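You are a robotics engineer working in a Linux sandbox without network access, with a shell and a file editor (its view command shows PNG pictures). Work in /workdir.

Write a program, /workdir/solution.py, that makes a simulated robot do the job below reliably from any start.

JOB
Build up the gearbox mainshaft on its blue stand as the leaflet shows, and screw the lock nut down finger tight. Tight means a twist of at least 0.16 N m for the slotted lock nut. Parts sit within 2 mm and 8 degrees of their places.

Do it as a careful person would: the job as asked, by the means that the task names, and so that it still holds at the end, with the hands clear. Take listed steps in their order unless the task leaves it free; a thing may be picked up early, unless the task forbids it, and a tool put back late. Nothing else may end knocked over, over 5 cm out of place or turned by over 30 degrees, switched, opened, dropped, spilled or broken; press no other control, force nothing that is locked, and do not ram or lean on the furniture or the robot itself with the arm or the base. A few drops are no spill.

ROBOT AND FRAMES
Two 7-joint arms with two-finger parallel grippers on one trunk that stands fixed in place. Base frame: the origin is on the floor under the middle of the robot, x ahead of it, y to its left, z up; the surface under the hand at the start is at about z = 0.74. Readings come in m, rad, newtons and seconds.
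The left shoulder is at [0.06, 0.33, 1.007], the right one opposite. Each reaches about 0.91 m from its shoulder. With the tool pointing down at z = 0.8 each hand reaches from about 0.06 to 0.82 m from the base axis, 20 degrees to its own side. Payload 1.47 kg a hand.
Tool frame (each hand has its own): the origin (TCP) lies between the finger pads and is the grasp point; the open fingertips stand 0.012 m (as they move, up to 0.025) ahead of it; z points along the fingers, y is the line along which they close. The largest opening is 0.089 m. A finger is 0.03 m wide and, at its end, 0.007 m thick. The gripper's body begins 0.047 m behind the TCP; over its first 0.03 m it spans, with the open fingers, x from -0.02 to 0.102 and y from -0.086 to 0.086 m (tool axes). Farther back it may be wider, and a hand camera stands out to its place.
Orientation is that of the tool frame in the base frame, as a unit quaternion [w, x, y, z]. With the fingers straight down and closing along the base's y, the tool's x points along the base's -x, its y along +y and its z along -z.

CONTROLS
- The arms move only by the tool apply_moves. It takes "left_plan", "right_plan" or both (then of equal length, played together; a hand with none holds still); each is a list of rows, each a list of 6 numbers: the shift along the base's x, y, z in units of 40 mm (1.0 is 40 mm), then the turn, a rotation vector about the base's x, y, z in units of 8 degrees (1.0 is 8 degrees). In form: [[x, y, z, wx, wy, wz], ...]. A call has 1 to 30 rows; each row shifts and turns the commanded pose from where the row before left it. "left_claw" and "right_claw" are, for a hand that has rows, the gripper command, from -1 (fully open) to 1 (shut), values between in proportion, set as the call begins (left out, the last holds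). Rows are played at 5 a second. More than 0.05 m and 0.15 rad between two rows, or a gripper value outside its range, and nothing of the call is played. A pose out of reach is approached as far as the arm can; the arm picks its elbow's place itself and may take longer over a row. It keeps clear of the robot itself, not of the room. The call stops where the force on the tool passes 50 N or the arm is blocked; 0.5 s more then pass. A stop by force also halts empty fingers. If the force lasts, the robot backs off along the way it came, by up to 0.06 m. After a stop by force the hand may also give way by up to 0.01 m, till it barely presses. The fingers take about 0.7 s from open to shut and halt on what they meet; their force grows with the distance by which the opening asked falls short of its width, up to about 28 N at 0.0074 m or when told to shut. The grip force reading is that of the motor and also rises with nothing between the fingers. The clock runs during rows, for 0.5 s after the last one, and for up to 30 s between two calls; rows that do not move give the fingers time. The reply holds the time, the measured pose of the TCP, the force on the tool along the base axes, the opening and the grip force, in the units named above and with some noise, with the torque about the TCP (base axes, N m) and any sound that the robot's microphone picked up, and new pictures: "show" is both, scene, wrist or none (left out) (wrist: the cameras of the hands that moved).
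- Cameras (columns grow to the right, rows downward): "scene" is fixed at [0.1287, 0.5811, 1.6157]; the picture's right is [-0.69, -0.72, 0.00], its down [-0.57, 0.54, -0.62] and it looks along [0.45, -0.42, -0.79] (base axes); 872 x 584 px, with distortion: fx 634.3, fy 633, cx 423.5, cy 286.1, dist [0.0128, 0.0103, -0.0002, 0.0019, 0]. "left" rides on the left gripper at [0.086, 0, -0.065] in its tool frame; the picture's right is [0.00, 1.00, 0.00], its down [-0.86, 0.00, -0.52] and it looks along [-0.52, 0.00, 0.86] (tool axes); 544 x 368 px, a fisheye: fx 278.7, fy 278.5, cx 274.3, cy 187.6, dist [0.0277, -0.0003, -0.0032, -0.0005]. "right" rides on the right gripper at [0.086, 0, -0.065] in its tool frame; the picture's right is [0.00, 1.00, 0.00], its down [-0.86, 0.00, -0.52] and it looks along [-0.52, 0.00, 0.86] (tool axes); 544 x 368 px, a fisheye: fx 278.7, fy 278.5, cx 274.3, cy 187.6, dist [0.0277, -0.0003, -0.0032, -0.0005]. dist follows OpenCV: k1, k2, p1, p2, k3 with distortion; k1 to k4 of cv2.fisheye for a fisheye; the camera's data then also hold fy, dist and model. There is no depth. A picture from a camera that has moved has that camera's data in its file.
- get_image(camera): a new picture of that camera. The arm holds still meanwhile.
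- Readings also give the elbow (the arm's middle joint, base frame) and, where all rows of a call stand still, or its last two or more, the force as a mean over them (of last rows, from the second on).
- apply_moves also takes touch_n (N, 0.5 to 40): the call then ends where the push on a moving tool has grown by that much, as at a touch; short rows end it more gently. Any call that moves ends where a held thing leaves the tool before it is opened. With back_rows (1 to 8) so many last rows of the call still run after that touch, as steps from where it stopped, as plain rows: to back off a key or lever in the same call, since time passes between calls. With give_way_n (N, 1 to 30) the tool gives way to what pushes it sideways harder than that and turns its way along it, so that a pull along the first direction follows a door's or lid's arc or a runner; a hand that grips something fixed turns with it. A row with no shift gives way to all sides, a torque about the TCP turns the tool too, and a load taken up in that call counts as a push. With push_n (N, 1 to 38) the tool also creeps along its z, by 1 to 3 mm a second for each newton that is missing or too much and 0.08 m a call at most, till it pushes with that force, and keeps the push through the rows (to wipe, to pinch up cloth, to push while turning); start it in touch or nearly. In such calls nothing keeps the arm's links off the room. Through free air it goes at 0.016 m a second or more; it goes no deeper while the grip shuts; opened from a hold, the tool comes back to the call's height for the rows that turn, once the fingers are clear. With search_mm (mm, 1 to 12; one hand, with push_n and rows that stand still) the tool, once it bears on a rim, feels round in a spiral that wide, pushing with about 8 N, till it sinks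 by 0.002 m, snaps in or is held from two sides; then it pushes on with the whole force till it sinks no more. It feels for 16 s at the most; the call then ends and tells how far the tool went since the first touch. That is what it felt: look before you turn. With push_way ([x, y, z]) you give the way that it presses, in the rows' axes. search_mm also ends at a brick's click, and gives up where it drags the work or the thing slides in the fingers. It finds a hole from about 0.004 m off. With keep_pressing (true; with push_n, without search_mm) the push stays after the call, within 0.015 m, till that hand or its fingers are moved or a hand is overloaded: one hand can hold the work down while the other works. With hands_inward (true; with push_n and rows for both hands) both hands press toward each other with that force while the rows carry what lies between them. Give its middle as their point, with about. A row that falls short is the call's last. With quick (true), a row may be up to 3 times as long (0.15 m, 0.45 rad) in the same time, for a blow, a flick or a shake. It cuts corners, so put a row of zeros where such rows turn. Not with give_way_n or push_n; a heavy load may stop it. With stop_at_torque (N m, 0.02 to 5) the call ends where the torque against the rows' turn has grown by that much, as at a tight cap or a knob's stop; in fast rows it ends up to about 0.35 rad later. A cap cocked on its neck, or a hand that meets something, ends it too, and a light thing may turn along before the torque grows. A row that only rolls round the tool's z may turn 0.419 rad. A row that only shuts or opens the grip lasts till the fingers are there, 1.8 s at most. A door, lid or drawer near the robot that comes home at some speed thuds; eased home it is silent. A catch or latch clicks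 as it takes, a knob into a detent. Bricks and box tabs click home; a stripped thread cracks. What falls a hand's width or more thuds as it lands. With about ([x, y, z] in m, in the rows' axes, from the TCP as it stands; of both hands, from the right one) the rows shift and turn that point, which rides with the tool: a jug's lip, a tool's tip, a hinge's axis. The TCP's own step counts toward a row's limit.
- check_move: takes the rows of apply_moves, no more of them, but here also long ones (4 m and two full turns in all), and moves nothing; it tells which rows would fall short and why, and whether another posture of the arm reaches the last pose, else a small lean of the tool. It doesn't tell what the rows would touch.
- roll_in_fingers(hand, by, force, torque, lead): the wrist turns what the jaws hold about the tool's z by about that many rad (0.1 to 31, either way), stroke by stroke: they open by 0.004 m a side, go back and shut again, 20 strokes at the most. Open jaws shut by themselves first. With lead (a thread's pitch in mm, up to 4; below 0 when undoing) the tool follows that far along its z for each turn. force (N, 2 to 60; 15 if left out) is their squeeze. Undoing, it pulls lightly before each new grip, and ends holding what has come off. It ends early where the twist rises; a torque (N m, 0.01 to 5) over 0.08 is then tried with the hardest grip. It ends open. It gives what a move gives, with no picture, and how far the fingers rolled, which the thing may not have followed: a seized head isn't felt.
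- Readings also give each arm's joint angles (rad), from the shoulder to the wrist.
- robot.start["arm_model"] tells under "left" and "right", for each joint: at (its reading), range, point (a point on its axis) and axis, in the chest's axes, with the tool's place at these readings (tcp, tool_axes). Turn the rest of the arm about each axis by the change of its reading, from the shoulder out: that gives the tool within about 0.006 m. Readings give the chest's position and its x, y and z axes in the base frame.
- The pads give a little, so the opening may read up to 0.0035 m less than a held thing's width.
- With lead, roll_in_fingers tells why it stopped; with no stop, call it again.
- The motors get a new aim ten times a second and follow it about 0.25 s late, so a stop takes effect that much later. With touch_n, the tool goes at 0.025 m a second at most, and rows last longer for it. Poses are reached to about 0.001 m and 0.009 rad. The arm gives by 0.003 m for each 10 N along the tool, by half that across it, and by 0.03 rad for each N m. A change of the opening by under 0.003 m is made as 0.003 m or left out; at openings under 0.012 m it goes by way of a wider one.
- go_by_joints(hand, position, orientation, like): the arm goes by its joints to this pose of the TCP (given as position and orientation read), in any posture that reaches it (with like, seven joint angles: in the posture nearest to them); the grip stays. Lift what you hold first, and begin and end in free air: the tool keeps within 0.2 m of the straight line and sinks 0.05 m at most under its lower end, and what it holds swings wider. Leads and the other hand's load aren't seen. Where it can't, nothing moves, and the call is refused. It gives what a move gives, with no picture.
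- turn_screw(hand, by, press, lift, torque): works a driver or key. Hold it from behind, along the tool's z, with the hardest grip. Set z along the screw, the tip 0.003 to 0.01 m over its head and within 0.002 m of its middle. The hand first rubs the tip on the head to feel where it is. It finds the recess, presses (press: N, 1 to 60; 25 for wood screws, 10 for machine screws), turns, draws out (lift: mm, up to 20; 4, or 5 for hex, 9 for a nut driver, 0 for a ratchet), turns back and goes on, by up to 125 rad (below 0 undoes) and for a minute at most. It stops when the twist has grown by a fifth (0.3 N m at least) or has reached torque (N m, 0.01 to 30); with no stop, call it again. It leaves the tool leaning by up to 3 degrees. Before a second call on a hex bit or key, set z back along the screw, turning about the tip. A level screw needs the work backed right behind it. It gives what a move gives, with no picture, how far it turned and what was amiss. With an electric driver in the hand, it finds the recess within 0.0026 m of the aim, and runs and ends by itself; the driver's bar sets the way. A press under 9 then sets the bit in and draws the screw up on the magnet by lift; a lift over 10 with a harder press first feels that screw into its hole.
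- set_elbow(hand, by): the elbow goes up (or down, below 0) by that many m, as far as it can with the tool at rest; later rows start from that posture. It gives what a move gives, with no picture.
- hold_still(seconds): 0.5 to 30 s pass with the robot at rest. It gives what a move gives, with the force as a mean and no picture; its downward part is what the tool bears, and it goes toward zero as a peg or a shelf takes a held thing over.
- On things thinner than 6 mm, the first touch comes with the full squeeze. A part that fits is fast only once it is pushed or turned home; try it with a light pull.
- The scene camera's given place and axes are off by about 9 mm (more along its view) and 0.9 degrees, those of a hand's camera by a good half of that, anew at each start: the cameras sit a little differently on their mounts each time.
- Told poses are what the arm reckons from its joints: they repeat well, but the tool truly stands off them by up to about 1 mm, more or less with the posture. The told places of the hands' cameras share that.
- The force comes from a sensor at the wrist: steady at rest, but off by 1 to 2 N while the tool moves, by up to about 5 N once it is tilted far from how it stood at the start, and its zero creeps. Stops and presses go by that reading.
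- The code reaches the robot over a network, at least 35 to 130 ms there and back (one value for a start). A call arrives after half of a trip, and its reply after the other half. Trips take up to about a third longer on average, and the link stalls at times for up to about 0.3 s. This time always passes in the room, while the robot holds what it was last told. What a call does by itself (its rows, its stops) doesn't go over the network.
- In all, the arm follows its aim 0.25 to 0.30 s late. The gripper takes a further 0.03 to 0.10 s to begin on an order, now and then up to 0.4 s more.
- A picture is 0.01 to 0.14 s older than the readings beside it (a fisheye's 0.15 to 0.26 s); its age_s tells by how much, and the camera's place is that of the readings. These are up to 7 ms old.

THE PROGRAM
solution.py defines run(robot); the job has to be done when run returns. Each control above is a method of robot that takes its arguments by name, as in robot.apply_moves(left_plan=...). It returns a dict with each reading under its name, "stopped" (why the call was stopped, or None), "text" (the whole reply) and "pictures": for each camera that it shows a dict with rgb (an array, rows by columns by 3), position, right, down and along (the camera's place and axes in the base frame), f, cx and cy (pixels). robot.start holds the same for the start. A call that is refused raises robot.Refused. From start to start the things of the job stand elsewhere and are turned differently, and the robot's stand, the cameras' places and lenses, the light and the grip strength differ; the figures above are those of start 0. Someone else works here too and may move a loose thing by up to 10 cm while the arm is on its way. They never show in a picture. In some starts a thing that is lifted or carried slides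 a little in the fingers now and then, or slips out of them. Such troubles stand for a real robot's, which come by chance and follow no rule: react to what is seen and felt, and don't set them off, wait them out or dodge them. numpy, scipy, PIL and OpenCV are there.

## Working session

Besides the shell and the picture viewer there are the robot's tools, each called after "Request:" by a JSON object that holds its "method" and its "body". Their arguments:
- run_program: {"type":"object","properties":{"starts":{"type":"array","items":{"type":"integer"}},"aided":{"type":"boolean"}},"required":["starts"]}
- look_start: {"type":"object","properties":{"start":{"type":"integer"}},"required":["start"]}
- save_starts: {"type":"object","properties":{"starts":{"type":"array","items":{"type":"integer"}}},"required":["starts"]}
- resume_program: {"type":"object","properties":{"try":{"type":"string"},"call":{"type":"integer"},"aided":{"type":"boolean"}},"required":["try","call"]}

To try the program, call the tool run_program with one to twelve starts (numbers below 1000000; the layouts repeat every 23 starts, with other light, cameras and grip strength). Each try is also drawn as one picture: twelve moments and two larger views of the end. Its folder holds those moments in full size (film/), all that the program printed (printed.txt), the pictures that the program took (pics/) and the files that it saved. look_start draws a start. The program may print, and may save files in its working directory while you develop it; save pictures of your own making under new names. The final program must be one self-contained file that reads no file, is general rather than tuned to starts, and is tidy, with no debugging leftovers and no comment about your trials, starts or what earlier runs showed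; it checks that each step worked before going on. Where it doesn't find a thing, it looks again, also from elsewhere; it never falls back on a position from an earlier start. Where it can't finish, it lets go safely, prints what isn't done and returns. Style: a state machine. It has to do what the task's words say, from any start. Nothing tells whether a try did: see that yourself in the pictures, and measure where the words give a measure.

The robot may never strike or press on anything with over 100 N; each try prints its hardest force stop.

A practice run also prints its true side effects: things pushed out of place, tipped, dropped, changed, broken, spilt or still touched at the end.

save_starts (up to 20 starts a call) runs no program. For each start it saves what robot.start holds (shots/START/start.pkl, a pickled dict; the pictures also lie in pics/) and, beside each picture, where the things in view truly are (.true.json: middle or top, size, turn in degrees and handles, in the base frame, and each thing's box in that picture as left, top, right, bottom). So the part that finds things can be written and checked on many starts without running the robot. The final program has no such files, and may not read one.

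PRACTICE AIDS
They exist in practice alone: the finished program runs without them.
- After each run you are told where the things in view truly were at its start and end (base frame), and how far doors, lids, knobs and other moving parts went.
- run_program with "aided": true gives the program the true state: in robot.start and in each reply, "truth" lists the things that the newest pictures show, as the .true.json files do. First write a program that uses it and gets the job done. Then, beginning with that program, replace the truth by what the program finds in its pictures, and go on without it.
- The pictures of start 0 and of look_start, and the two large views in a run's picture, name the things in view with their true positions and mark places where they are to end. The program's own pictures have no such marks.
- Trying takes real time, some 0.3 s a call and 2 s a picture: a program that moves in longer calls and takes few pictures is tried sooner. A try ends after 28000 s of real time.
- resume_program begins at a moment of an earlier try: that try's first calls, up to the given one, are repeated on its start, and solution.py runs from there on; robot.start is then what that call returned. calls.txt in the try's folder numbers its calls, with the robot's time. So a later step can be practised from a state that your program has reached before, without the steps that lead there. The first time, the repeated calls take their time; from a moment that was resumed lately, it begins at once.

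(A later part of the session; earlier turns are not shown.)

Request:
{"method": "run_program", "body": {"starts": [389,391,371,372,376,377,381,382,384,386,387,388]}}

```text
start 389: the program ran to its end; ended at 1228 s after 807 calls; force stops 0; side effects: none; picture: runs/066_start389/film.png
truly, at the start (base frame, m): bronze thrust washer middle [0.664, -0.208, 0.759], turned -94.0 degrees; large needle bearing middle [0.437, 0.055, 0.753], turned -126.0 degrees; large gear middle [0.599, 0.273, 0.761], turned -125.0 degrees; brass synchro ring middle [0.752, -0.124, 0.761], turned -94.0 degrees; splined hub middle [0.521, 0.382, 0.756], turned 18.0 degrees; grooved sleeve middle [0.705, 0.06, 0.756], turned 169.0 degrees; brass synchro ring middle [0.747, -0.213, 0.761], turned -94.0 degrees; small needle bearing middle [0.443, -0.056, 0.752], turned -4.0 degrees; medium gear middle [0.538, 0.122, 0.752], turned 124.0 degrees; black spacer middle [0.573, -0.148, 0.755], turned 146.0 degrees; small gear middle [0.496, 0.285, 0.757], turned -3.0 degrees; ball bearing middle [0.584, 0.002, 0.746], turned -49.0 degrees; steel washer middle [0.529, -0.2, 0.759], turned -94.0 degrees; slotted lock nut middle [0.679, 0.376, 0.746], turned 114.0 degrees
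truly, at the end (base frame, m): large gear middle [0.64, 0.077, 0.8], turned -130.0 degrees; grooved sleeve middle [0.64, 0.077, 0.821], turned 152.0 degrees; brass synchro ring middle [0.64, 0.077, 0.832], turned -117.0 degrees; medium gear middle [0.64, 0.077, 0.841], turned 136.0 degrees; black spacer middle [0.64, 0.077, 0.86], turned 151.0 degrees; small gear middle [0.64, 0.077, 0.877], turned 61.0 degrees; ball bearing middle [0.64, 0.077, 0.892], turned -156.0 degrees; steel washer middle [0.64, 0.077, 0.899], turned -66.0 degrees; slotted lock nut middle [0.64, 0.077, 0.907], turned -21.0 degrees; parts board middle [0.503, 0.292, 0.751], turned -104.0 degrees
bronze thrust washer: -0.3 mm from its seat
large needle bearing: -0.6 mm from its seat
large gear: -0.5 mm from its seat
brass synchro ring: -0.3 mm from its seat
splined hub: +0.1 mm from its seat
grooved sleeve: -0.9 mm from its seat
brass synchro ring: it is not where it was seen
brass synchro ring: -0.9 mm from its seat
small needle bearing: -0.6 mm from its seat
medium gear: -0.1 mm from its seat
black spacer: -0.2 mm from its seat
small gear: +0.1 mm from its seat
ball bearing: +0.3 mm from its seat
steel washer: -0.1 mm from its seat
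slotted lock nut: +9.9 mm from its seat
slotted lock nut: +0.7 mm from its seat
The mainshaft is built up and the lock nut is tight.

start 391: the program ran to its end; ended at 1239 s after 800 calls; force stops 0; side effects: none; picture: runs/066_start391/film.png
truly, at the start (base frame, m): bronze thrust washer middle [0.569, -0.072, 0.759], turned -88.0 degrees; large needle bearing middle [0.499, -0.073, 0.761], turned 48.0 degrees; large gear middle [0.42, 0.412, 0.753], turned 16.0 degrees; brass synchro ring middle [0.649, 0.021, 0.761], turned -88.0 degrees; splined hub middle [0.68, 0.441, 0.756], turned 151.0 degrees; grooved sleeve middle [0.558, 0.226, 0.75], turned 153.0 degrees; brass synchro ring middle [0.652, -0.069, 0.761], turned -88.0 degrees; small needle bearing middle [0.474, 0.151, 0.752], turned 167.0 degrees; medium gear middle [0.822, 0.471, 0.752], turned 168.0 degrees; black spacer middle [0.565, 0.118, 0.747], turned 68.0 degrees; small gear middle [0.354, 0.231, 0.749], turned 14.0 degrees; ball bearing middle [0.734, 0.143, 0.746], turned -108.0 degrees; steel washer middle [0.434, -0.078, 0.759], turned -88.0 degrees; slotted lock nut middle [0.712, 0.26, 0.746], turned 101.0 degrees; parts board middle [0.542, -0.028, 0.751], turned -88.0 degrees
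truly, at the end (base frame, m): large gear middle [0.64, 0.177, 0.8], turned 8.0 degrees; grooved sleeve middle [0.64, 0.177, 0.821], turned 112.0 degrees; brass synchro ring middle [0.64, 0.177, 0.832], turned -130.0 degrees; medium gear middle [0.64, 0.177, 0.841], turned 105.0 degrees; black spacer middle [0.64, 0.177, 0.86], turned -88.0 degrees; small gear middle [0.64, 0.177, 0.877], turned 58.0 degrees; ball bearing middle [0.64, 0.177, 0.892], turned 103.0 degrees; steel washer middle [0.64, 0.177, 0.899], turned -44.0 degrees; slotted lock nut middle [0.64, 0.177, 0.907], turned 95.0 degrees; parts board middle [0.635, 0.377, 0.751], turned -90.0 degrees
bronze thrust washer: -0.6 mm from its seat
large needle bearing: the large needle bearing slipped out of the fingers
large needle bearing: -0.6 mm from its seat
large gear: -0.4 mm from its seat
brass synchro ring: -0.7 mm from its seat
splined hub: -0.2 mm from its seat
grooved sleeve: -0.9 mm from its seat
brass synchro ring: -0.3 mm from its seat
small needle bearing: -0.6 mm from its seat
medium gear: -0.0 mm from its seat
black spacer: -0.0 mm from its seat
small gear: +0.2 mm from its seat
ball bearing: -0.2 mm from its seat
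steel washer: +0.0 mm from its seat
slotted lock nut: +9.7 mm from its seat
slotted lock nut: +0.7 mm from its seat
The mainshaft is built up and the lock nut is tight.

start 371: the program ran to its end; ended at 1110 s after 722 calls; force stops 0; side effects: none; picture: runs/066_start371/film.png
truly, at the start (base frame, m): bronze thrust washer middle [0.66, -0.068, 0.759], turned -90.0 degrees; large needle bearing middle [0.416, 0.133, 0.753], turned 128.0 degrees; large gear middle [0.768, 0.474, 0.759], turned 97.0 degrees; brass synchro ring middle [0.743, 0.022, 0.761], turned -90.0 degrees; splined hub middle [0.491, 0.194, 0.748], turned 95.0 degrees; grooved sleeve middle [0.735, 0.204, 0.75], turned 113.0 degrees; brass synchro ring middle [0.743, -0.068, 0.761], turned -90.0 degrees; small needle bearing middle [0.552, 0.198, 0.752], turned 170.0 degrees; medium gear middle [0.587, 0.548, 0.752], turned 172.0 degrees; black spacer middle [0.702, -0.161, 0.747], turned -108.0 degrees; small gear middle [0.472, 0.268, 0.756], turned 150.0 degrees; ball bearing middle [0.585, -0.104, 0.754], turned -2.0 degrees; steel washer middle [0.525, -0.068, 0.759], turned -90.0 degrees; slotted lock nut middle [0.615, 0.348, 0.754], turned -170.0 degrees
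truly, at the end (base frame, m): large gear middle [0.64, 0.177, 0.8], turned 49.0 degrees; grooved sleeve middle [0.64, 0.177, 0.821], turned 92.0 degrees; brass synchro ring middle [0.64, 0.177, 0.832], turned 153.0 degrees; medium gear middle [0.64, 0.177, 0.841], turned 102.0 degrees; black spacer middle [0.64, 0.177, 0.86], turned -128.0 degrees; small gear middle [0.64, 0.177, 0.877], turned 178.0 degrees; ball bearing middle [0.64, 0.177, 0.892], turned 13.0 degrees; steel washer middle [0.64, 0.177, 0.899], turned -43.0 degrees; slotted lock nut middle [0.64, 0.177, 0.907], turned 179.0 degrees; parts board middle [0.611, 0.374, 0.751], turned -89.0 degrees
bronze thrust washer: -0.4 mm from its seat
large needle bearing: -0.7 mm from its seat
large gear: -0.4 mm from its seat
brass synchro ring: -0.8 mm from its seat
splined hub: +0.0 mm from its seat
grooved sleeve: -0.7 mm from its seat
brass synchro ring: -0.4 mm from its seat
small needle bearing: -0.6 mm from its seat
medium gear: -0.0 mm from its seat
black spacer: -0.1 mm from its seat
small gear: +0.2 mm from its seat
ball bearing: +0.4 mm from its seat
steel washer: +0.3 mm from its seat
slotted lock nut: +10.0 mm from its seat
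slotted lock nut: +0.9 mm from its seat
The mainshaft is built up and the lock nut is tight.

start 372: the program ran to its end; ended at 1201 s after 792 calls; force stops 0; side effects: none; picture: runs/066_start372/film.png
truly, at the start (base frame, m): bronze thrust washer middle [0.53, -0.125, 0.759], turned -93.0 degrees; large needle bearing middle [0.452, 0.141, 0.753], turned -167.0 degrees; large gear middle [0.545, 0.167, 0.753], turned 94.0 degrees; brass synchro ring middle [0.617, -0.039, 0.761], turned -93.0 degrees; splined hub middle [0.471, 0.376, 0.753], turned -88.0 degrees; grooved sleeve middle [0.766, 0.121, 0.75], turned 125.0 degrees; brass synchro ring middle [0.613, -0.129, 0.761], turned -93.0 degrees; small needle bearing middle [0.374, 0.017, 0.76], turned 35.0 degrees; medium gear middle [0.656, 0.464, 0.752], turned 25.0 degrees; black spacer middle [0.434, -0.039, 0.755], turned 26.0 degrees; small gear middle [0.526, 0.457, 0.749], turned 134.0 degrees; ball bearing middle [0.627, -0.263, 0.746], turned -11.0 degrees; steel washer middle [0.395, -0.118, 0.759], turned -93.0 degrees; slotted lock nut middle [0.764, 0.462, 0.746], turned -18.0 degrees; parts board middle [0.507, -0.079, 0.751], turned -93.0 degrees
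truly, at the end (base frame, m): large gear middle [0.64, 0.128, 0.8], turned 48.0 degrees; grooved sleeve middle [0.64, 0.127, 0.821], turned 112.0 degrees; brass synchro ring middle [0.64, 0.127, 0.832], turned -123.0 degrees; medium gear middle [0.64, 0.127, 0.841], turned -30.0 degrees; black spacer middle [0.64, 0.127, 0.86], turned 91.0 degrees; small gear middle [0.64, 0.127, 0.877], turned 121.0 degrees; ball bearing middle [0.64, 0.127, 0.892], turned 1.0 degrees; steel washer middle [0.64, 0.127, 0.899], turned -45.0 degrees; slotted lock nut middle [0.64, 0.127, 0.907], turned -82.0 degrees
bronze thrust washer: -0.0 mm from its seat
large needle bearing: -0.7 mm from its seat
large gear: -0.3 mm from its seat
brass synchro ring: -0.4 mm from its seat
splined hub: -0.1 mm from its seat
grooved sleeve: -0.4 mm from its seat
brass synchro ring: -0.4 mm from its seat
small needle bearing: -0.6 mm from its seat
medium gear: -0.2 mm from its seat
black spacer: -0.0 mm from its seat
small gear: the small gear slipped out of the fingers
small gear: +0.2 mm from its seat
ball bearing: +0.2 mm from its seat
steel washer: -0.1 mm from its seat
slotted lock nut: +9.7 mm from its seat
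slotted lock nut: +0.6 mm from its seat
The mainshaft is built up and the lock nut is tight.

start 376: the program ran to its end; ended at 1794 s after 1138 calls; force stops 0; side effects: none; picture: runs/066_start376/film.png
truly, at the start (base frame, m): bronze thrust washer middle [0.66, 0.032, 0.759], turned -90.0 degrees; large needle bearing middle [0.334, 0.13, 0.753], turned -88.0 degrees; large gear middle [0.438, 0.497, 0.753], turned 130.0 degrees; brass synchro ring middle [0.743, 0.122, 0.761], turned -90.0 degrees; splined hub middle [0.663, 0.554, 0.756], turned -175.0 degrees; grooved sleeve middle [0.546, 0.251, 0.75], turned 39.0 degrees; brass synchro ring middle [0.743, 0.032, 0.761], turned -90.0 degrees; small needle bearing middle [0.41, 0.196, 0.752], turned 162.0 degrees; medium gear middle [0.439, 0.366, 0.752], turned -11.0 degrees; black spacer middle [0.787, -0.049, 0.747], turned 11.0 degrees; small gear middle [0.769, 0.259, 0.749], turned 7.0 degrees; ball bearing middle [0.427, 0.278, 0.746], turned 10.0 degrees; steel washer middle [0.525, 0.032, 0.759], turned -90.0 degrees; slotted lock nut middle [0.725, 0.349, 0.746], turned 90.0 degrees; yellow hose middle [0.558, -0.243, 0.743]
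truly, at the end (base frame, m): large gear middle [0.64, 0.277, 0.8], turned 83.0 degrees; grooved sleeve middle [0.64, 0.277, 0.821], turned -8.0 degrees; brass synchro ring middle [0.64, 0.277, 0.832], turned 134.0 degrees; medium gear middle [0.64, 0.277, 0.841], turned -25.0 degrees; black spacer middle [0.64, 0.277, 0.86], turned -19.0 degrees; small gear middle [0.64, 0.277, 0.877], turned 1.0 degrees; ball bearing middle [0.64, 0.277, 0.892], turned 46.0 degrees; steel washer middle [0.64, 0.277, 0.899], turned -47.0 degrees; slotted lock nut middle [0.64, 0.277, 0.907], turned 72.0 degrees
bronze thrust washer: -0.1 mm from its seat
large needle bearing: -0.6 mm from its seat
large gear: the large gear slipped out of the fingers
large gear: -0.2 mm from its seat
brass synchro ring: it has moved
brass synchro ring: -0.9 mm from its seat
splined hub: it is not where it was seen
splined hub: the splined hub slipped out of the fingers
splined hub: -0.1 mm from its seat
grooved sleeve: -0.4 mm from its seat
brass synchro ring: -0.8 mm from its seat
small needle bearing: -0.2 mm from its seat
medium gear: the medium gear slipped out of the fingers
medium gear: the medium gear slipped out of the fingers
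medium gear: +0.1 mm from its seat
black spacer: -0.1 mm from its seat
small gear: +0.1 mm from its seat
ball bearing: +0.2 mm from its seat
steel washer: +0.4 mm from its seat
slotted lock nut: +9.8 mm from its seat
slotted lock nut: +0.7 mm from its seat
The mainshaft is built up and the lock nut is tight.

start 377: the program ran to its end; ended at 1550 s after 935 calls; force stops 0; side effects: none; picture: runs/066_start377/film.png
truly, at the start (base frame, m): bronze thrust washer middle [0.66, -0.118, 0.759], turned -90.0 degrees; large needle bearing middle [0.534, 0.056, 0.753], turned -140.0 degrees; large gear middle [0.765, 0.412, 0.761], turned 40.0 degrees; brass synchro ring middle [0.743, -0.028, 0.761], turned -90.0 degrees; splined hub middle [0.71, 0.157, 0.748], turned -3.0 degrees; grooved sleeve middle [0.555, 0.491, 0.75], turned -21.0 degrees; brass synchro ring middle [0.743, -0.118, 0.761], turned -90.0 degrees; small needle bearing middle [0.77, 0.088, 0.752], turned -108.0 degrees; medium gear middle [0.5, 0.165, 0.752], turned -90.0 degrees; black spacer middle [0.384, 0.044, 0.747], turned -152.0 degrees; small gear middle [0.505, 0.396, 0.757], turned 95.0 degrees; ball bearing middle [0.404, -0.085, 0.746], turned 136.0 degrees; steel washer middle [0.525, -0.118, 0.759], turned -90.0 degrees; slotted lock nut middle [0.461, 0.28, 0.746], turned 116.0 degrees
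truly, at the end (base frame, m): large gear middle [0.64, 0.127, 0.8], turned 9.0 degrees; grooved sleeve middle [0.64, 0.127, 0.821], turned -70.0 degrees; brass synchro ring middle [0.64, 0.128, 0.832], turned 157.0 degrees; medium gear middle [0.64, 0.128, 0.841], turned -87.0 degrees; black spacer middle [0.64, 0.127, 0.86], turned -114.0 degrees; small gear middle [0.64, 0.127, 0.877], turned 122.0 degrees; ball bearing middle [0.64, 0.127, 0.892], turned -156.0 degrees; steel washer middle [0.64, 0.127, 0.899], turned -89.0 degrees; slotted lock nut middle [0.64, 0.127, 0.907], turned -179.0 degrees
bronze thrust washer: the bronze thrust washer slipped out of the fingers
bronze thrust washer: it is not on the shaft
bronze thrust washer: -0.2 mm from its seat
large needle bearing: -0.7 mm from its seat
large gear: -0.5 mm from its seat
brass synchro ring: -0.7 mm from its seat
splined hub: -0.2 mm from its seat
grooved sleeve: -0.9 mm from its seat
brass synchro ring: -0.6 mm from its seat
small needle bearing: -0.2 mm from its seat
medium gear: -0.3 mm from its seat
black spacer: -0.3 mm from its seat
small gear: +0.0 mm from its seat
ball bearing: -0.1 mm from its seat
steel washer: -0.0 mm from its seat
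slotted lock nut: +9.7 mm from its seat
slotted lock nut: +0.7 mm from its seat
The mainshaft is built up and the lock nut is tight.

start 381: the program ran to its end; ended at 1423 s after 1037 calls; force stops 0; side effects: none; picture: runs/066_start381/film.png
truly, at the start (base frame, m): bronze thrust washer middle [0.564, -0.047, 0.759], turned -101.0 degrees; large needle bearing middle [0.481, 0.198, 0.753], turned 125.0 degrees; large gear middle [0.692, 0.469, 0.761], turned 123.0 degrees; brass synchro ring middle [0.663, 0.025, 0.761], turned -101.0 degrees; splined hub middle [0.417, 0.406, 0.748], turned -30.0 degrees; grooved sleeve middle [0.851, 0.492, 0.75], turned 169.0 degrees; brass synchro ring middle [0.646, -0.063, 0.761], turned -101.0 degrees; small needle bearing middle [0.713, 0.255, 0.754], turned 93.0 degrees; medium gear middle [0.536, 0.309, 0.756], turned -96.0 degrees; black spacer middle [0.385, -0.067, 0.752], turned -31.0 degrees; small gear middle [0.711, 0.603, 0.749], turned -52.0 degrees; ball bearing middle [0.501, 0.107, 0.754], turned 112.0 degrees; steel washer middle [0.432, -0.02, 0.759], turned -101.0 degrees; slotted lock nut middle [0.561, 0.542, 0.75], turned -8.0 degrees
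truly, at the end (base frame, m): large gear middle [0.64, 0.227, 0.8], turned 92.0 degrees; splined hub middle [0.64, 0.227, 0.821], turned 0.0 degrees; grooved sleeve middle [0.64, 0.227, 0.821], turned 110.0 degrees; brass synchro ring middle [0.639, 0.227, 0.832], turned -112.0 degrees; small needle bearing middle [0.64, 0.227, 0.841], turned -87.0 degrees; medium gear middle [0.439, 0.228, 0.769], turned -147.0 degrees; black spacer middle [0.385, -0.067, 0.752], turned -30.0 degrees; small gear middle [0.711, 0.603, 0.749], turned -52.0 degrees; ball bearing middle [0.501, 0.107, 0.754], turned 112.0 degrees; steel washer middle [0.432, -0.02, 0.759], turned -101.0 degrees; slotted lock nut middle [0.561, 0.542, 0.75], turned -8.0 degrees
bronze thrust washer: -0.4 mm from its seat
large needle bearing: -0.6 mm from its seat
large gear: -0.2 mm from its seat
brass synchro ring: -1.0 mm from its seat
splined hub: -0.3 mm from its seat
grooved sleeve: -0.7 mm from its seat
brass synchro ring: -0.4 mm from its seat
small needle bearing: -0.7 mm from its seat
medium gear: the medium gear slipped out of the fingers
medium gear: it is not where it was seen
medium gear: it is not where it was seen
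medium gear: it is not where it was seen
medium gear: it is not where it was seen
medium gear: it is not on the shaft
medium gear: it is not where it was seen
medium gear: it is not where it was seen
medium gear: it is not where it was seen
medium gear: the fingers did not close on it
medium gear: it is not where it was seen
Not done: medium gear, black spacer, small gear, ball bearing, steel washer, slotted lock nut

start 382: the program ran to its end; ended at 1283 s after 801 calls; force stops 0; side effects: none; picture: runs/066_start382/film.png
truly, at the start (base frame, m): bronze thrust washer middle [0.66, -0.118, 0.759], turned -90.0 degrees; large needle bearing middle [0.361, -0.079, 0.753], turned -82.0 degrees; large gear middle [0.762, 0.099, 0.753], turned -31.0 degrees; brass synchro ring middle [0.743, -0.028, 0.761], turned -90.0 degrees; splined hub middle [0.766, 0.35, 0.756], turned -140.0 degrees; grooved sleeve middle [0.524, 0.095, 0.75], turned -178.0 degrees; brass synchro ring middle [0.743, -0.118, 0.761], turned -90.0 degrees; small needle bearing middle [0.578, -0.231, 0.752], turned -46.0 degrees; medium gear middle [0.681, 0.442, 0.757], turned 48.0 degrees; black spacer middle [0.405, 0.008, 0.747], turned -38.0 degrees; small gear middle [0.357, 0.313, 0.749], turned 12.0 degrees; ball bearing middle [0.504, 0.179, 0.746], turned 142.0 degrees; steel washer middle [0.525, -0.118, 0.759], turned -90.0 degrees; slotted lock nut middle [0.437, 0.136, 0.746], turned -74.0 degrees
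truly, at the end (base frame, m): large gear middle [0.64, 0.127, 0.8], turned -54.0 degrees; grooved sleeve middle [0.64, 0.127, 0.821], turned 170.0 degrees; brass synchro ring middle [0.64, 0.127, 0.832], turned 161.0 degrees; medium gear middle [0.64, 0.127, 0.841], turned -22.0 degrees; black spacer middle [0.64, 0.127, 0.86], turned -4.0 degrees; small gear middle [0.64, 0.127, 0.877], turned 61.0 degrees; ball bearing middle [0.64, 0.127, 0.892], turned 166.0 degrees; steel washer middle [0.64, 0.128, 0.899], turned -90.0 degrees; slotted lock nut middle [0.64, 0.127, 0.907], turned -39.0 degrees
bronze thrust washer: it is not where it was seen
bronze thrust washer: -0.2 mm from its seat
large needle bearing: -0.7 mm from its seat
large gear: -0.3 mm from its seat
brass synchro ring: -0.7 mm from its seat
splined hub: +0.2 mm from its seat
grooved sleeve: -0.7 mm from its seat
brass synchro ring: -0.4 mm from its seat
small needle bearing: +0.1 mm from its seat
medium gear: +0.2 mm from its seat
black spacer: -0.0 mm from its seat
small gear: +0.1 mm from its seat
ball bearing: +0.3 mm from its seat
steel washer: +0.2 mm from its seat
slotted lock nut: +9.8 mm from its seat
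slotted lock nut: +0.8 mm from its seat
The mainshaft is built up and the lock nut is tight.

start 384: the program ran to its end; ended at 1325 s after 838 calls; force stops 0; side effects: none; picture: runs/066_start384/film.png
truly, at the start (base frame, m): bronze thrust washer middle [0.657, -0.089, 0.759], turned -72.0 degrees; large needle bearing middle [0.84, -0.119, 0.753], turned -108.0 degrees; large gear middle [0.8, 0.486, 0.758], turned 157.0 degrees; brass synchro ring middle [0.707, 0.023, 0.761], turned -72.0 degrees; splined hub middle [0.755, 0.302, 0.756], turned -69.0 degrees; grooved sleeve middle [0.76, 0.147, 0.75], turned -79.0 degrees; brass synchro ring middle [0.735, -0.062, 0.761], turned -72.0 degrees; small needle bearing middle [0.441, 0.146, 0.752], turned -167.0 degrees; medium gear middle [0.423, 0.28, 0.752], turned -44.0 degrees; black spacer middle [0.468, -0.039, 0.755], turned 43.0 degrees; small gear middle [0.624, 0.454, 0.757], turned -165.0 degrees; ball bearing middle [0.547, 0.163, 0.746], turned 32.0 degrees; steel washer middle [0.528, -0.131, 0.759], turned -72.0 degrees; slotted lock nut middle [0.524, 0.264, 0.751], turned -112.0 degrees
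truly, at the end (base frame, m): large gear middle [0.64, 0.177, 0.8], turned 97.0 degrees; grooved sleeve middle [0.64, 0.177, 0.821], turned 131.0 degrees; brass synchro ring middle [0.64, 0.177, 0.832], turned 162.0 degrees; medium gear middle [0.64, 0.177, 0.841], turned -9.0 degrees; black spacer middle [0.64, 0.177, 0.86], turned 117.0 degrees; small gear middle [0.64, 0.177, 0.877], turned -118.0 degrees; ball bearing middle [0.64, 0.177, 0.892], turned 39.0 degrees; steel washer middle [0.64, 0.178, 0.899], turned -43.0 degrees; slotted lock nut middle [0.64, 0.177, 0.907], turned -125.0 degrees
bronze thrust washer: +0.2 mm from its seat
large needle bearing: -0.4 mm from its seat
large gear: -0.1 mm from its seat
brass synchro ring: -0.7 mm from its seat
splined hub: +0.1 mm from its seat
grooved sleeve: -0.2 mm from its seat
brass synchro ring: the brass synchro ring slipped out of the fingers
brass synchro ring: +1.9 mm from its seat
brass synchro ring: -0.3 mm from its seat
small needle bearing: -0.3 mm from its seat
medium gear: -0.0 mm from its seat
black spacer: -0.1 mm from its seat
small gear: -0.0 mm from its seat
ball bearing: +0.2 mm from its seat
steel washer: +0.2 mm from its seat
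slotted lock nut: +10.0 mm from its seat
slotted lock nut: +0.9 mm from its seat
The mainshaft is built up and the lock nut is tight.

start 386: the program ran to its end; ended at 1130 s after 721 calls; force stops 0; side effects: none; picture: runs/066_start386/film.png
truly, at the start (base frame, m): bronze thrust washer middle [0.67, -0.004, 0.759], turned -89.0 degrees; large needle bearing middle [0.375, 0.02, 0.753], turned -27.0 degrees; large gear middle [0.728, 0.515, 0.761], turned 84.0 degrees; brass synchro ring middle [0.751, 0.088, 0.761], turned -89.0 degrees; splined hub middle [0.565, 0.628, 0.748], turned 162.0 degrees; grooved sleeve middle [0.654, 0.303, 0.759], turned 77.0 degrees; brass synchro ring middle [0.753, -0.002, 0.761], turned -89.0 degrees; small needle bearing middle [0.766, 0.203, 0.752], turned -100.0 degrees; medium gear middle [0.44, 0.218, 0.752], turned 161.0 degrees; black spacer middle [0.711, -0.065, 0.752], turned -85.0 degrees; small gear middle [0.641, 0.424, 0.757], turned 42.0 degrees; ball bearing middle [0.435, 0.119, 0.746], turned -10.0 degrees; steel washer middle [0.535, -0.007, 0.759], turned -89.0 degrees; slotted lock nut middle [0.555, 0.532, 0.752], turned 120.0 degrees
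truly, at the end (base frame, m): large gear middle [0.64, 0.227, 0.8], turned 47.0 degrees; grooved sleeve middle [0.64, 0.227, 0.821], turned 69.0 degrees; brass synchro ring middle [0.64, 0.227, 0.832], turned 136.0 degrees; medium gear middle [0.64, 0.227, 0.841], turned 179.0 degrees; black spacer middle [0.64, 0.227, 0.86], turned -96.0 degrees; small gear middle [0.64, 0.227, 0.877], turned 62.0 degrees; ball bearing middle [0.64, 0.227, 0.892], turned 43.0 degrees; steel washer middle [0.64, 0.227, 0.899], turned -37.0 degrees; slotted lock nut middle [0.64, 0.227, 0.907], turned -99.0 degrees
bronze thrust washer: -0.2 mm from its seat
large needle bearing: -0.7 mm from its seat
large gear: -0.3 mm from its seat
brass synchro ring: -0.9 mm from its seat
splined hub: -0.2 mm from its seat
grooved sleeve: -0.6 mm from its seat
brass synchro ring: -0.4 mm from its seat
small needle bearing: -0.6 mm from its seat
medium gear: -0.1 mm from its seat
black spacer: -0.2 mm from its seat
small gear: +0.2 mm from its seat
ball bearing: +0.1 mm from its seat
steel washer: +0.0 mm from its seat
slotted lock nut: +9.6 mm from its seat
slotted lock nut: +0.5 mm from its seat
The mainshaft is built up and the lock nut is tight.

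start 387: the program ran to its end; ended at 1269 s after 806 calls; force stops 0; side effects: none; picture: runs/066_start387/film.png
truly, at the start (base frame, m): bronze thrust washer middle [0.685, -0.026, 0.759], turned -89.0 degrees; large needle bearing middle [0.455, 0.091, 0.753], turned 56.0 degrees; large gear middle [0.671, 0.605, 0.753], turned 122.0 degrees; brass synchro ring middle [0.767, 0.065, 0.761], turned -89.0 degrees; splined hub middle [0.392, 0.304, 0.748], turned 95.0 degrees; grooved sleeve middle [0.499, 0.186, 0.75], turned 99.0 degrees; brass synchro ring middle [0.768, -0.025, 0.761], turned -89.0 degrees; small needle bearing middle [0.719, 0.167, 0.752], turned 57.0 degrees; medium gear middle [0.749, 0.263, 0.752], turned 128.0 degrees; black spacer middle [0.553, -0.135, 0.747], turned -150.0 degrees; small gear middle [0.614, 0.456, 0.757], turned -152.0 degrees; ball bearing middle [0.461, -0.09, 0.746], turned 61.0 degrees; steel washer middle [0.55, -0.027, 0.759], turned -89.0 degrees; slotted lock nut middle [0.702, 0.523, 0.754], turned -118.0 degrees
truly, at the end (base frame, m): large gear middle [0.64, 0.227, 0.8], turned 34.0 degrees; grooved sleeve middle [0.64, 0.227, 0.821], turned 130.0 degrees; brass synchro ring middle [0.64, 0.227, 0.832], turned 143.0 degrees; medium gear middle [0.64, 0.227, 0.841], turned 116.0 degrees; black spacer middle [0.64, 0.227, 0.86], turned -123.0 degrees; small gear middle [0.64, 0.227, 0.877], turned -122.0 degrees; ball bearing middle [0.64, 0.227, 0.892], turned 103.0 degrees; steel washer middle [0.64, 0.227, 0.899], turned -44.0 degrees; slotted lock nut middle [0.64, 0.227, 0.907], turned -159.0 degrees
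bronze thrust washer: it has moved
bronze thrust washer: +0.0 mm from its seat
large needle bearing: -0.2 mm from its seat
large gear: -0.2 mm from its seat
brass synchro ring: -0.4 mm from its seat
splined hub: -0.2 mm from its seat
grooved sleeve: -0.7 mm from its seat
brass synchro ring: -0.3 mm from its seat
small needle bearing: -0.2 mm from its seat
medium gear: -0.0 mm from its seat
black spacer: -0.0 mm from its seat
small gear: +0.2 mm from its seat
ball bearing: +0.4 mm from its seat
steel washer: +0.2 mm from its seat
slotted lock nut: +9.9 mm from its seat
slotted lock nut: +1.0 mm from its seat
The mainshaft is built up and the lock nut is tight.

start 388: the program ran to its end; ended at 1153 s after 706 calls; force stops 0; side effects: none; picture: runs/066_start388/film.png
truly, at the start (base frame, m): bronze thrust washer middle [0.673, 0.024, 0.759], turned -85.0 degrees; large needle bearing middle [0.426, 0.31, 0.753], turned -172.0 degrees; large gear middle [0.616, 0.584, 0.761], turned -29.0 degrees; brass synchro ring middle [0.749, 0.12, 0.761], turned -85.0 degrees; splined hub middle [0.668, 0.406, 0.754], turned -74.0 degrees; grooved sleeve middle [0.749, 0.455, 0.758], turned 21.0 degrees; brass synchro ring middle [0.756, 0.03, 0.761], turned -85.0 degrees; small needle bearing middle [0.767, 0.219, 0.752], turned -124.0 degrees; medium gear middle [0.489, 0.396, 0.757], turned 9.0 degrees; black spacer middle [0.518, 0.111, 0.755], turned 3.0 degrees; small gear middle [0.706, 0.569, 0.757], turned 69.0 degrees; ball bearing middle [0.548, 0.238, 0.746], turned -142.0 degrees; steel washer middle [0.539, 0.013, 0.759], turned -85.0 degrees; slotted lock nut middle [0.483, 0.296, 0.746], turned 80.0 degrees; yellow hose middle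 [0.558, -0.243, 0.743]
truly, at the end (base frame, m): large gear middle [0.64, 0.277, 0.8], turned -124.0 degrees; grooved sleeve middle [0.64, 0.277, 0.821], turned -10.0 degrees; brass synchro ring middle [0.64, 0.277, 0.832], turned 136.0 degrees; medium gear middle [0.639, 0.277, 0.841], turned 48.0 degrees; black spacer middle [0.64, 0.277, 0.86], turned -2.0 degrees; small gear middle [0.64, 0.277, 0.877], turned 59.0 degrees; ball bearing middle [0.64, 0.277, 0.892], turned -136.0 degrees; steel washer middle [0.64, 0.277, 0.899], turned -43.0 degrees; slotted lock nut middle [0.64, 0.277, 0.907], turned 95.0 degrees
bronze thrust washer: -0.3 mm from its seat
large needle bearing: -0.3 mm from its seat
large gear: -0.3 mm from its seat
brass synchro ring: -0.5 mm from its seat
splined hub: -0.4 mm from its seat
grooved sleeve: -0.5 mm from its seat
brass synchro ring: -0.5 mm from its seat
small needle bearing: -0.3 mm from its seat
medium gear: +0.2 mm from its seat
black spacer: -0.0 mm from its seat
small gear: +0.2 mm from its seat
ball bearing: +0.3 mm from its seat
steel washer: +0.3 mm from its seat
slotted lock nut: +9.6 mm from its seat
slotted lock nut: +0.8 mm from its seat
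The mainshaft is built up and the lock nut is tight.
```

```bash
cd /workdir; cmp solution.py built_066.py && echo same; ls runs/066_start381/pics | sort -n | grep png | tail -150 | tr '\n' ' '; grep -n "def find_parts" -A75 src/g_chart.py
```

```text
same
356_left.png 361_left.png 374_left.png 391_left.png 395_left.png 404_left.png 425_left.png 428_left.png 432_left.png 447_left.png 461_left.png 464_left.png 468_left.png 487_left.png 490_left.png 493_left.png 498_left.png 502_left.png 506_left.png 510_left.png 514_left.png 517_left.png 522_left.png 526_left.png 529_left.png 532_left.png 536_left.png 547_left.png 550_left.png 553_left.png 557_left.png 561_left.png 565_left.png 569_left.png 573_left.png 577_left.png 582_left.png 585_left.png 588_left.png 591_left.png 595_left.png 602_left.png 613_left.png 616_left.png 619_left.png 623_left.png 627_left.png 632_left.png 636_left.png 640_left.png 643_left.png 648_left.png 651_left.png 654_left.png 657_left.png 661_left.png 672_left.png 675_left.png 678_left.png 682_left.png 686_left.png 690_left.png 694_left.png 698_left.png 702_left.png 707_left.png 710_left.png 713_left.png 716_left.png 720_left.png 725_left.png 744_left.png 747_left.png 750_left.png 754_left.png 758_left.png 762_left.png 766_left.png 770_left.png 773_left.png 779_left.png 782_left.png 785_left.png 788_left.png 792_left.png 798_left.png 802_left.png 806_left.png 816_left.png 819_left.png 822_left.png 826_left.png 830_left.png 834_left.png 838_left.png 842_left.png 845_left.png 850_left.png 853_left.png 856_left.png 859_left.png 864_left.png 870_left.png 881_left.png 884_left.png 887_left.png 891_left.png 895_left.png 899_left.png 904_left.png 908_left.png 911_left.png 916_left.png 919_left.png 922_left.png 925_left.png 929_left.png 936_left.png 948_left.png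 951_left.png 954_left.png 958_left.png 963_left.png 967_left.png 971_left.png 975_left.png 978_left.png 983_left.png 986_left.png 989_left.png 992_left.png 996_left.png 1002_left.png 1006_left.png 1010_left.png 1039_left.png 1042_left.png 1045_left.png 1049_left.png 1054_left.png 1058_left.png 1062_left.png 1066_left.png 1069_left.png 1074_left.png 1077_left.png 1080_left.png 1083_left.png 1087_left.png 1093_left.png 108:    def find_parts(self, views, kinds, room):
109-        """Seeks these kinds where round things are, and the first of them above all where something has changed."""
110-        tones, boards, odd = mosaic(views, BOARD)[0], self.off_boards(GRID), 0
111-        white = np.median(tones[boards < -0.01], 0)
112-        for layer in tones, mosaic(views, BENCH + 0.023)[0]:
113-            share = np.where(abs(boards) < 0.012, np.clip(layer[..., 1] / white[1], 0, 1), boards < 0)
114-            odd = odd + np.clip(unlikeness(layer, share[..., None] * white, 0.8 + share) - 0.18, 0, 0.6)
115-        x, y = GRID[..., 0], GRID[..., 1]
116-        clear = (self.tall > np.where(y > 0.6, 0.03, 0.008)) & (self.plate.beside(GRID) > 0.002) & (x < 0.92)
117-        things = [thing for thing in round_things(odd * clear * (x > 0.23)) if not self.on_peg(thing[0])]
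118-        things += [(peg, 0.5) for peg in self.pegs]
119-        new = np.clip(2 * unlikeness(tones, self.backdrop) - 0.5, 0, odd) * (self.tall > 0) * (x > 0.23) * (x < 0.99)
120-        changes = round_things(np.sqrt(new) * (np.linalg.norm(GRID - self.plate.middle, axis=-1) > 0.035))
121-        self.parts = share_out(kinds, [*self.fits(views, room, things, dict.fromkeys(kinds), fallen=False),
122-                                       *self.fits(views, room, changes, kinds[:1], fallen=True)])
123-        self.clutter = [Prism(site, BENCH + 0.024, 0.013) for site, _ in things
124-                        if all(part.prism().beside(site) > 0.008 for part in self.parts)]
125-
126-    def fits(self, views, room, sites, kinds, fallen):
127-        """Fits each of the kinds at each of the sites, and scores how likely it is to be there."""
128-        for site, clearness in sites:
129-            place = np.array([*site, BENCH + 0.02])
130-            near = nearest(views, place, room)
131-            if len(near) < 2:
132-                continue
133-            crops = Crops(near[:5], place)
134-            for kind in kinds:
135-                part = crops.search(kind, site, fallen)
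136-                part.score = crops.judge(part) + 0.3 * clearness - 0.3 * (0 if part.lying else min(part.tilt, 0.5))
137-                part.score += 0.2 + 0.15 * clearness if fallen else -0.25 * (part.kind is not kind)
138-                if self.on_peg(part.middle):
139-                    bare = any(peg.beside(part.middle) < 0 for peg in self.bare_pegs)
140-                    part.score += 0.25 if kind.thin and not bare else -0.25
141-                part.score -= 0.18 * sum(part.repeats(wrong) for wrong in self.mistakes)
142-                part.score -= 2 * max(np.linalg.norm(site - self.plate.middle) - 0.4, 0)
143-                yield part
144-
145-    def ground(self, part):
146-        """The height of the ground under the part, and by how much a part that rests on it alone may seem to lean."""
147-        board, plate = self.off_boards(part.middle), self.plate.beside(part.middle)
148-        slack, edge = (25 if part.kind.thin else 10) * DEG, min(board, plate) - part.prism().radius
149-        if board < -3 * MM:
150-            return PEG_SEAT if self.on_peg(part.middle) else BOARD, slack
151-        return BENCH, slack if edge > MM else 4.5 * DEG if edge > -4 * MM else 0.0
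```

View /workdir/runs/066_start381/film.png

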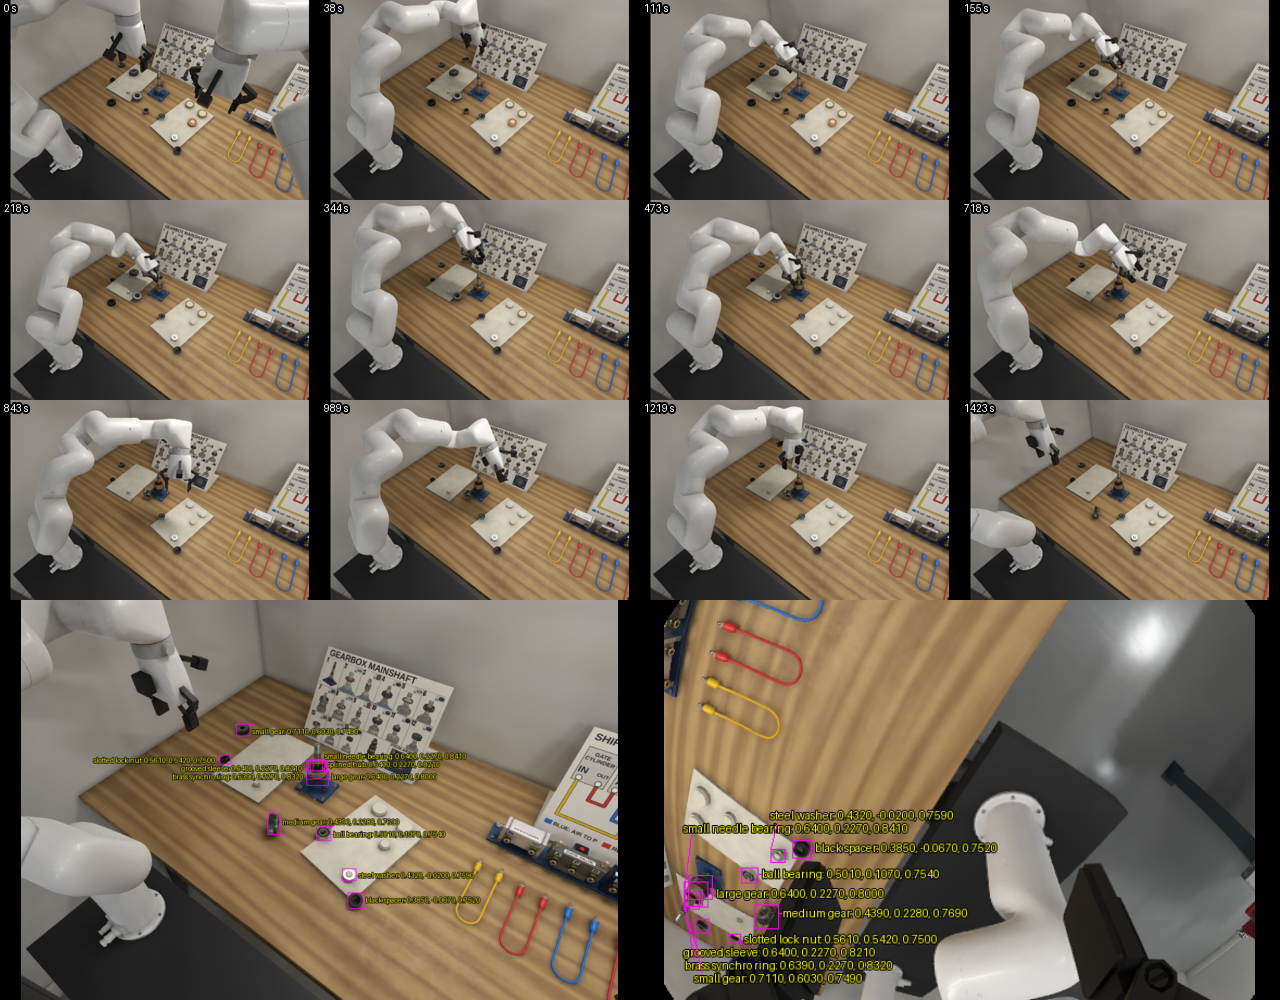

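```bash
cd /workdir; python3 - <<'E'
import cv2,numpy as np
d='runs/066_start381/pics/'
ims=[]
for n in (461,468,487,490,493,498,936,1002,1006,1010,1039,1093):
    im=cv2.imread(f'{d}{n}_left.png'); cv2.putText(im,str(n),(8,28),0,.9,(0,255,255),2); ims.append(im)
cv2.imwrite('v/m381.jpg',np.vstack([np.hstack(ims[i:i+3]) for i in range(0,12,3)]))
E
cmp solution.py runs/066_start381/solution.py && echo "solution.py is the tried version"; grep -n "open(\|import " solution.py
```

```text
solution.py is the tried version
7:from dataclasses import dataclass
8:from itertools import cycle, product
10:import cv2
11:import numpy as np
12:from scipy import ndimage
13:from scipy.optimize import least_squares, linear_sum_assignment
14:from scipy.spatial.transform import Rotation
```

View /workdir/v/m381.jpg

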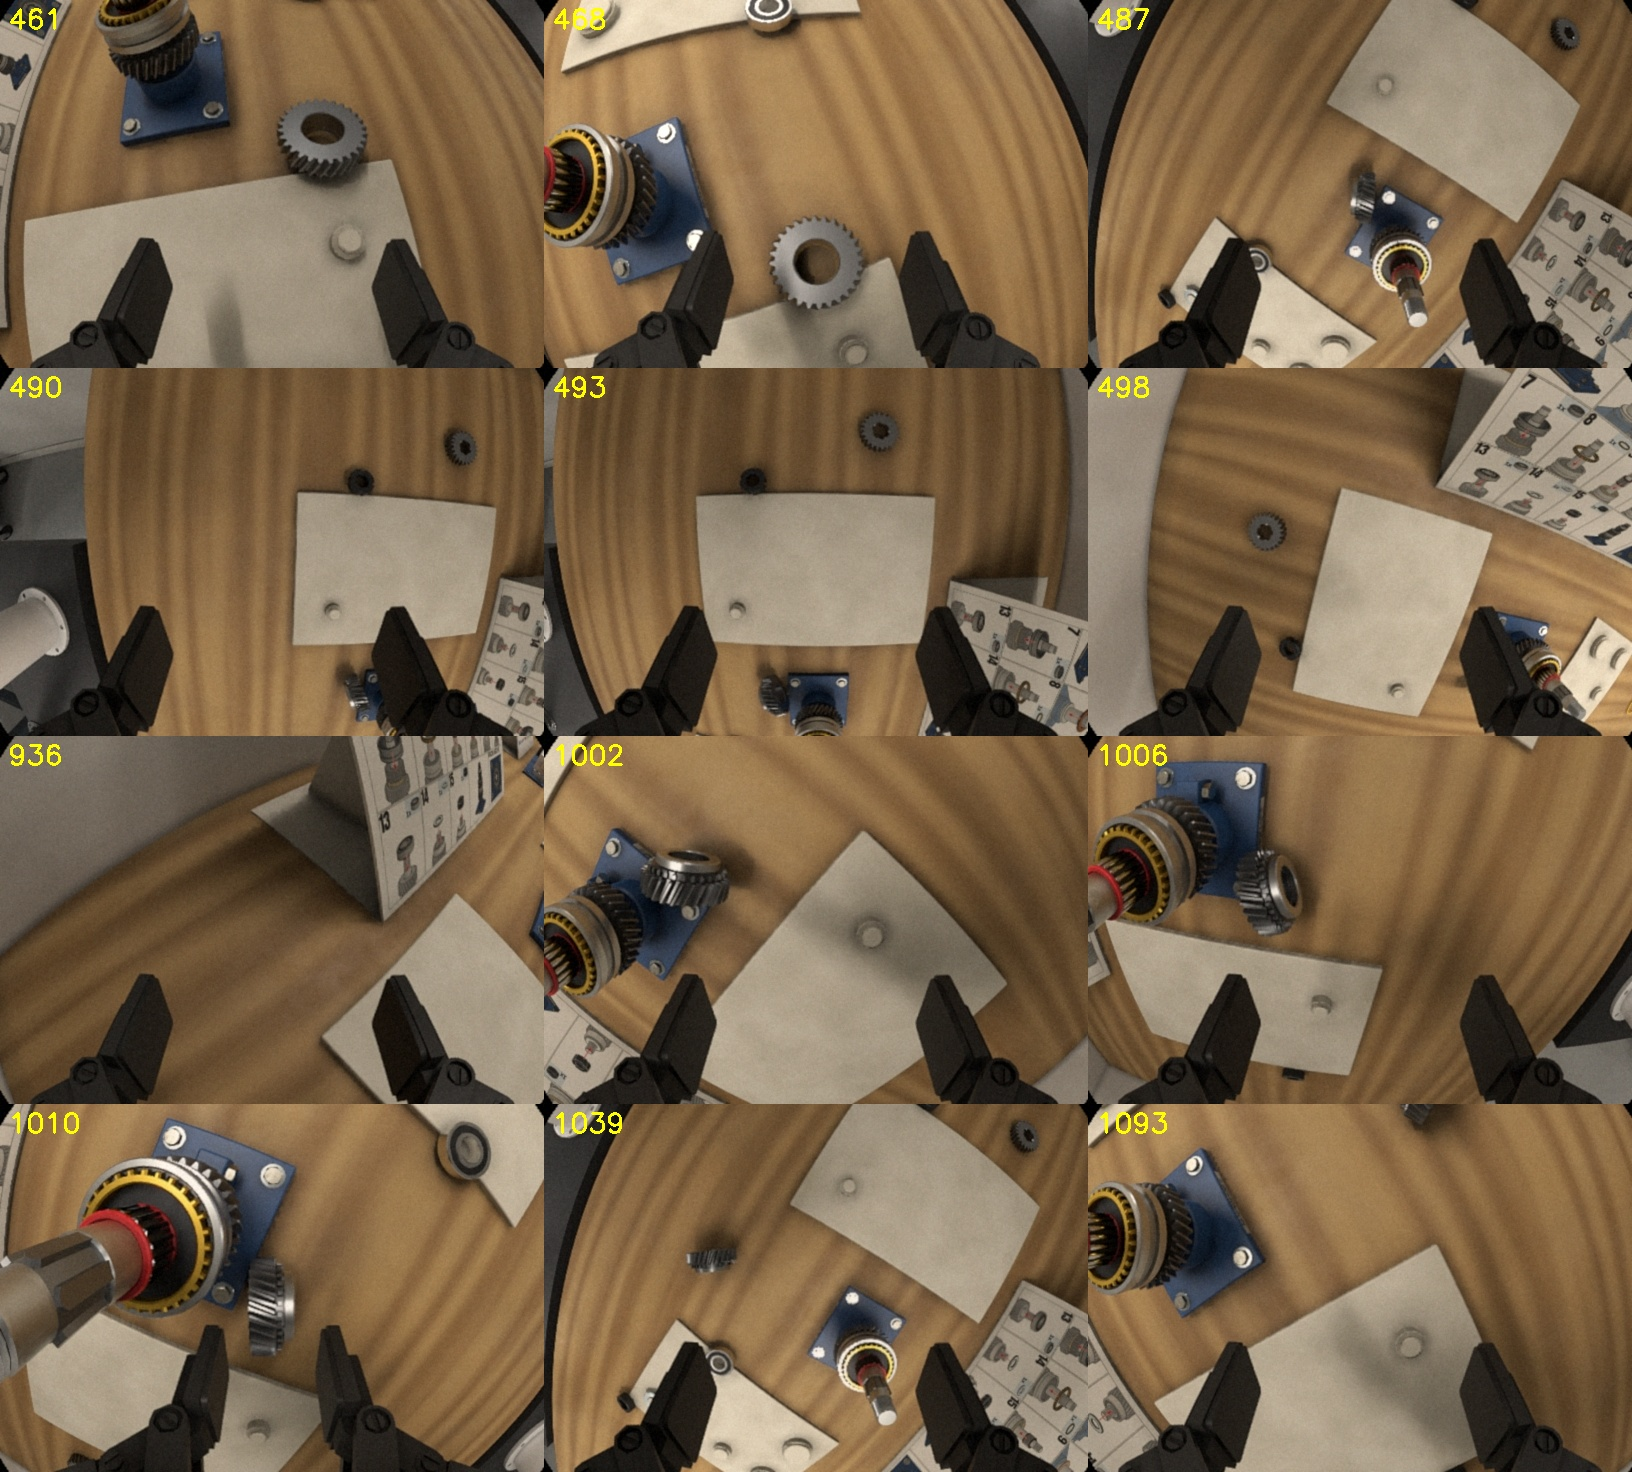

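View /workdir/runs/066_start388/film.png

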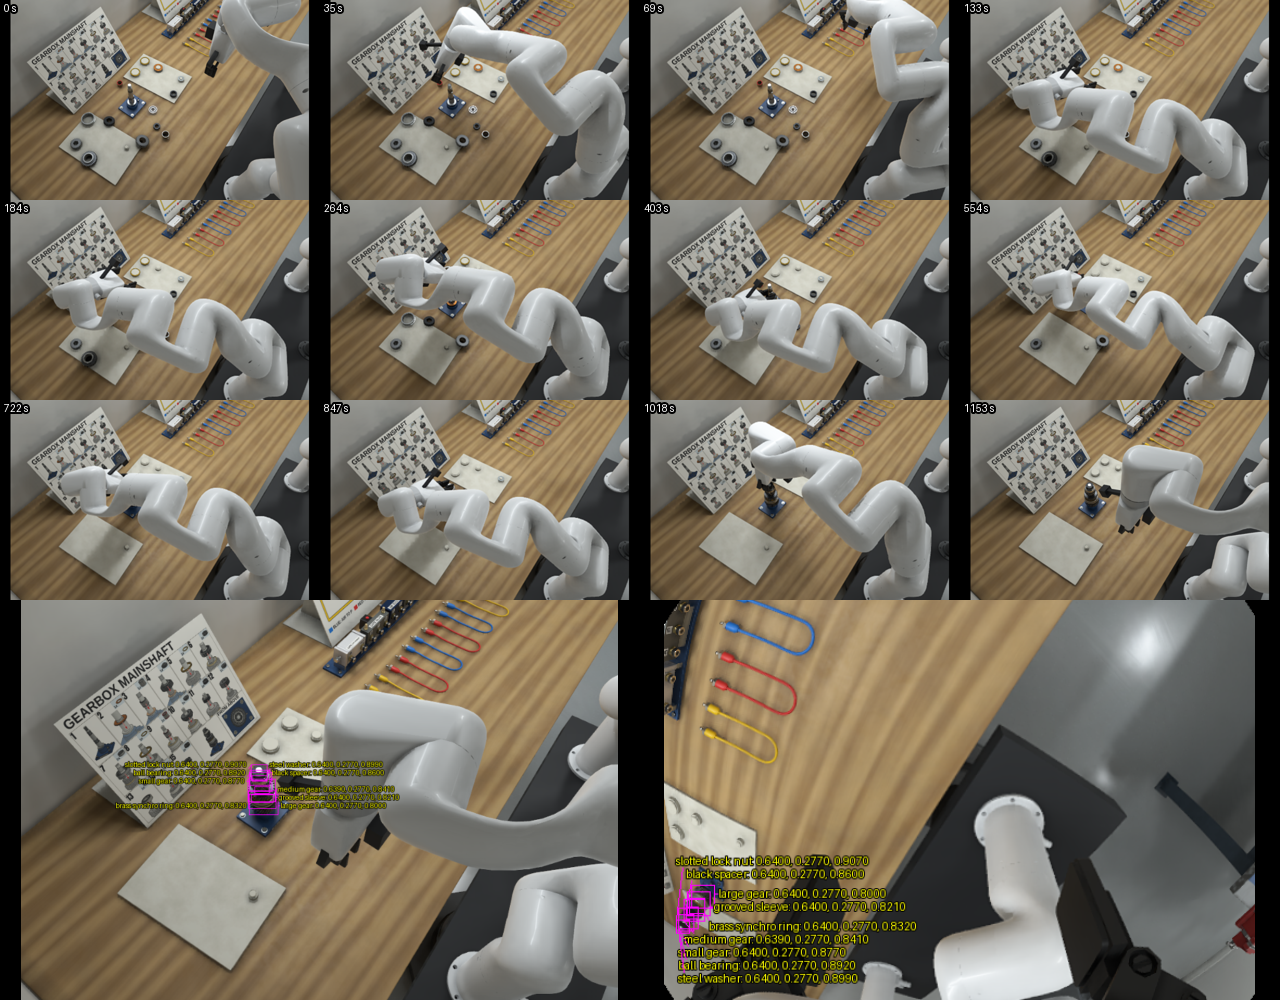

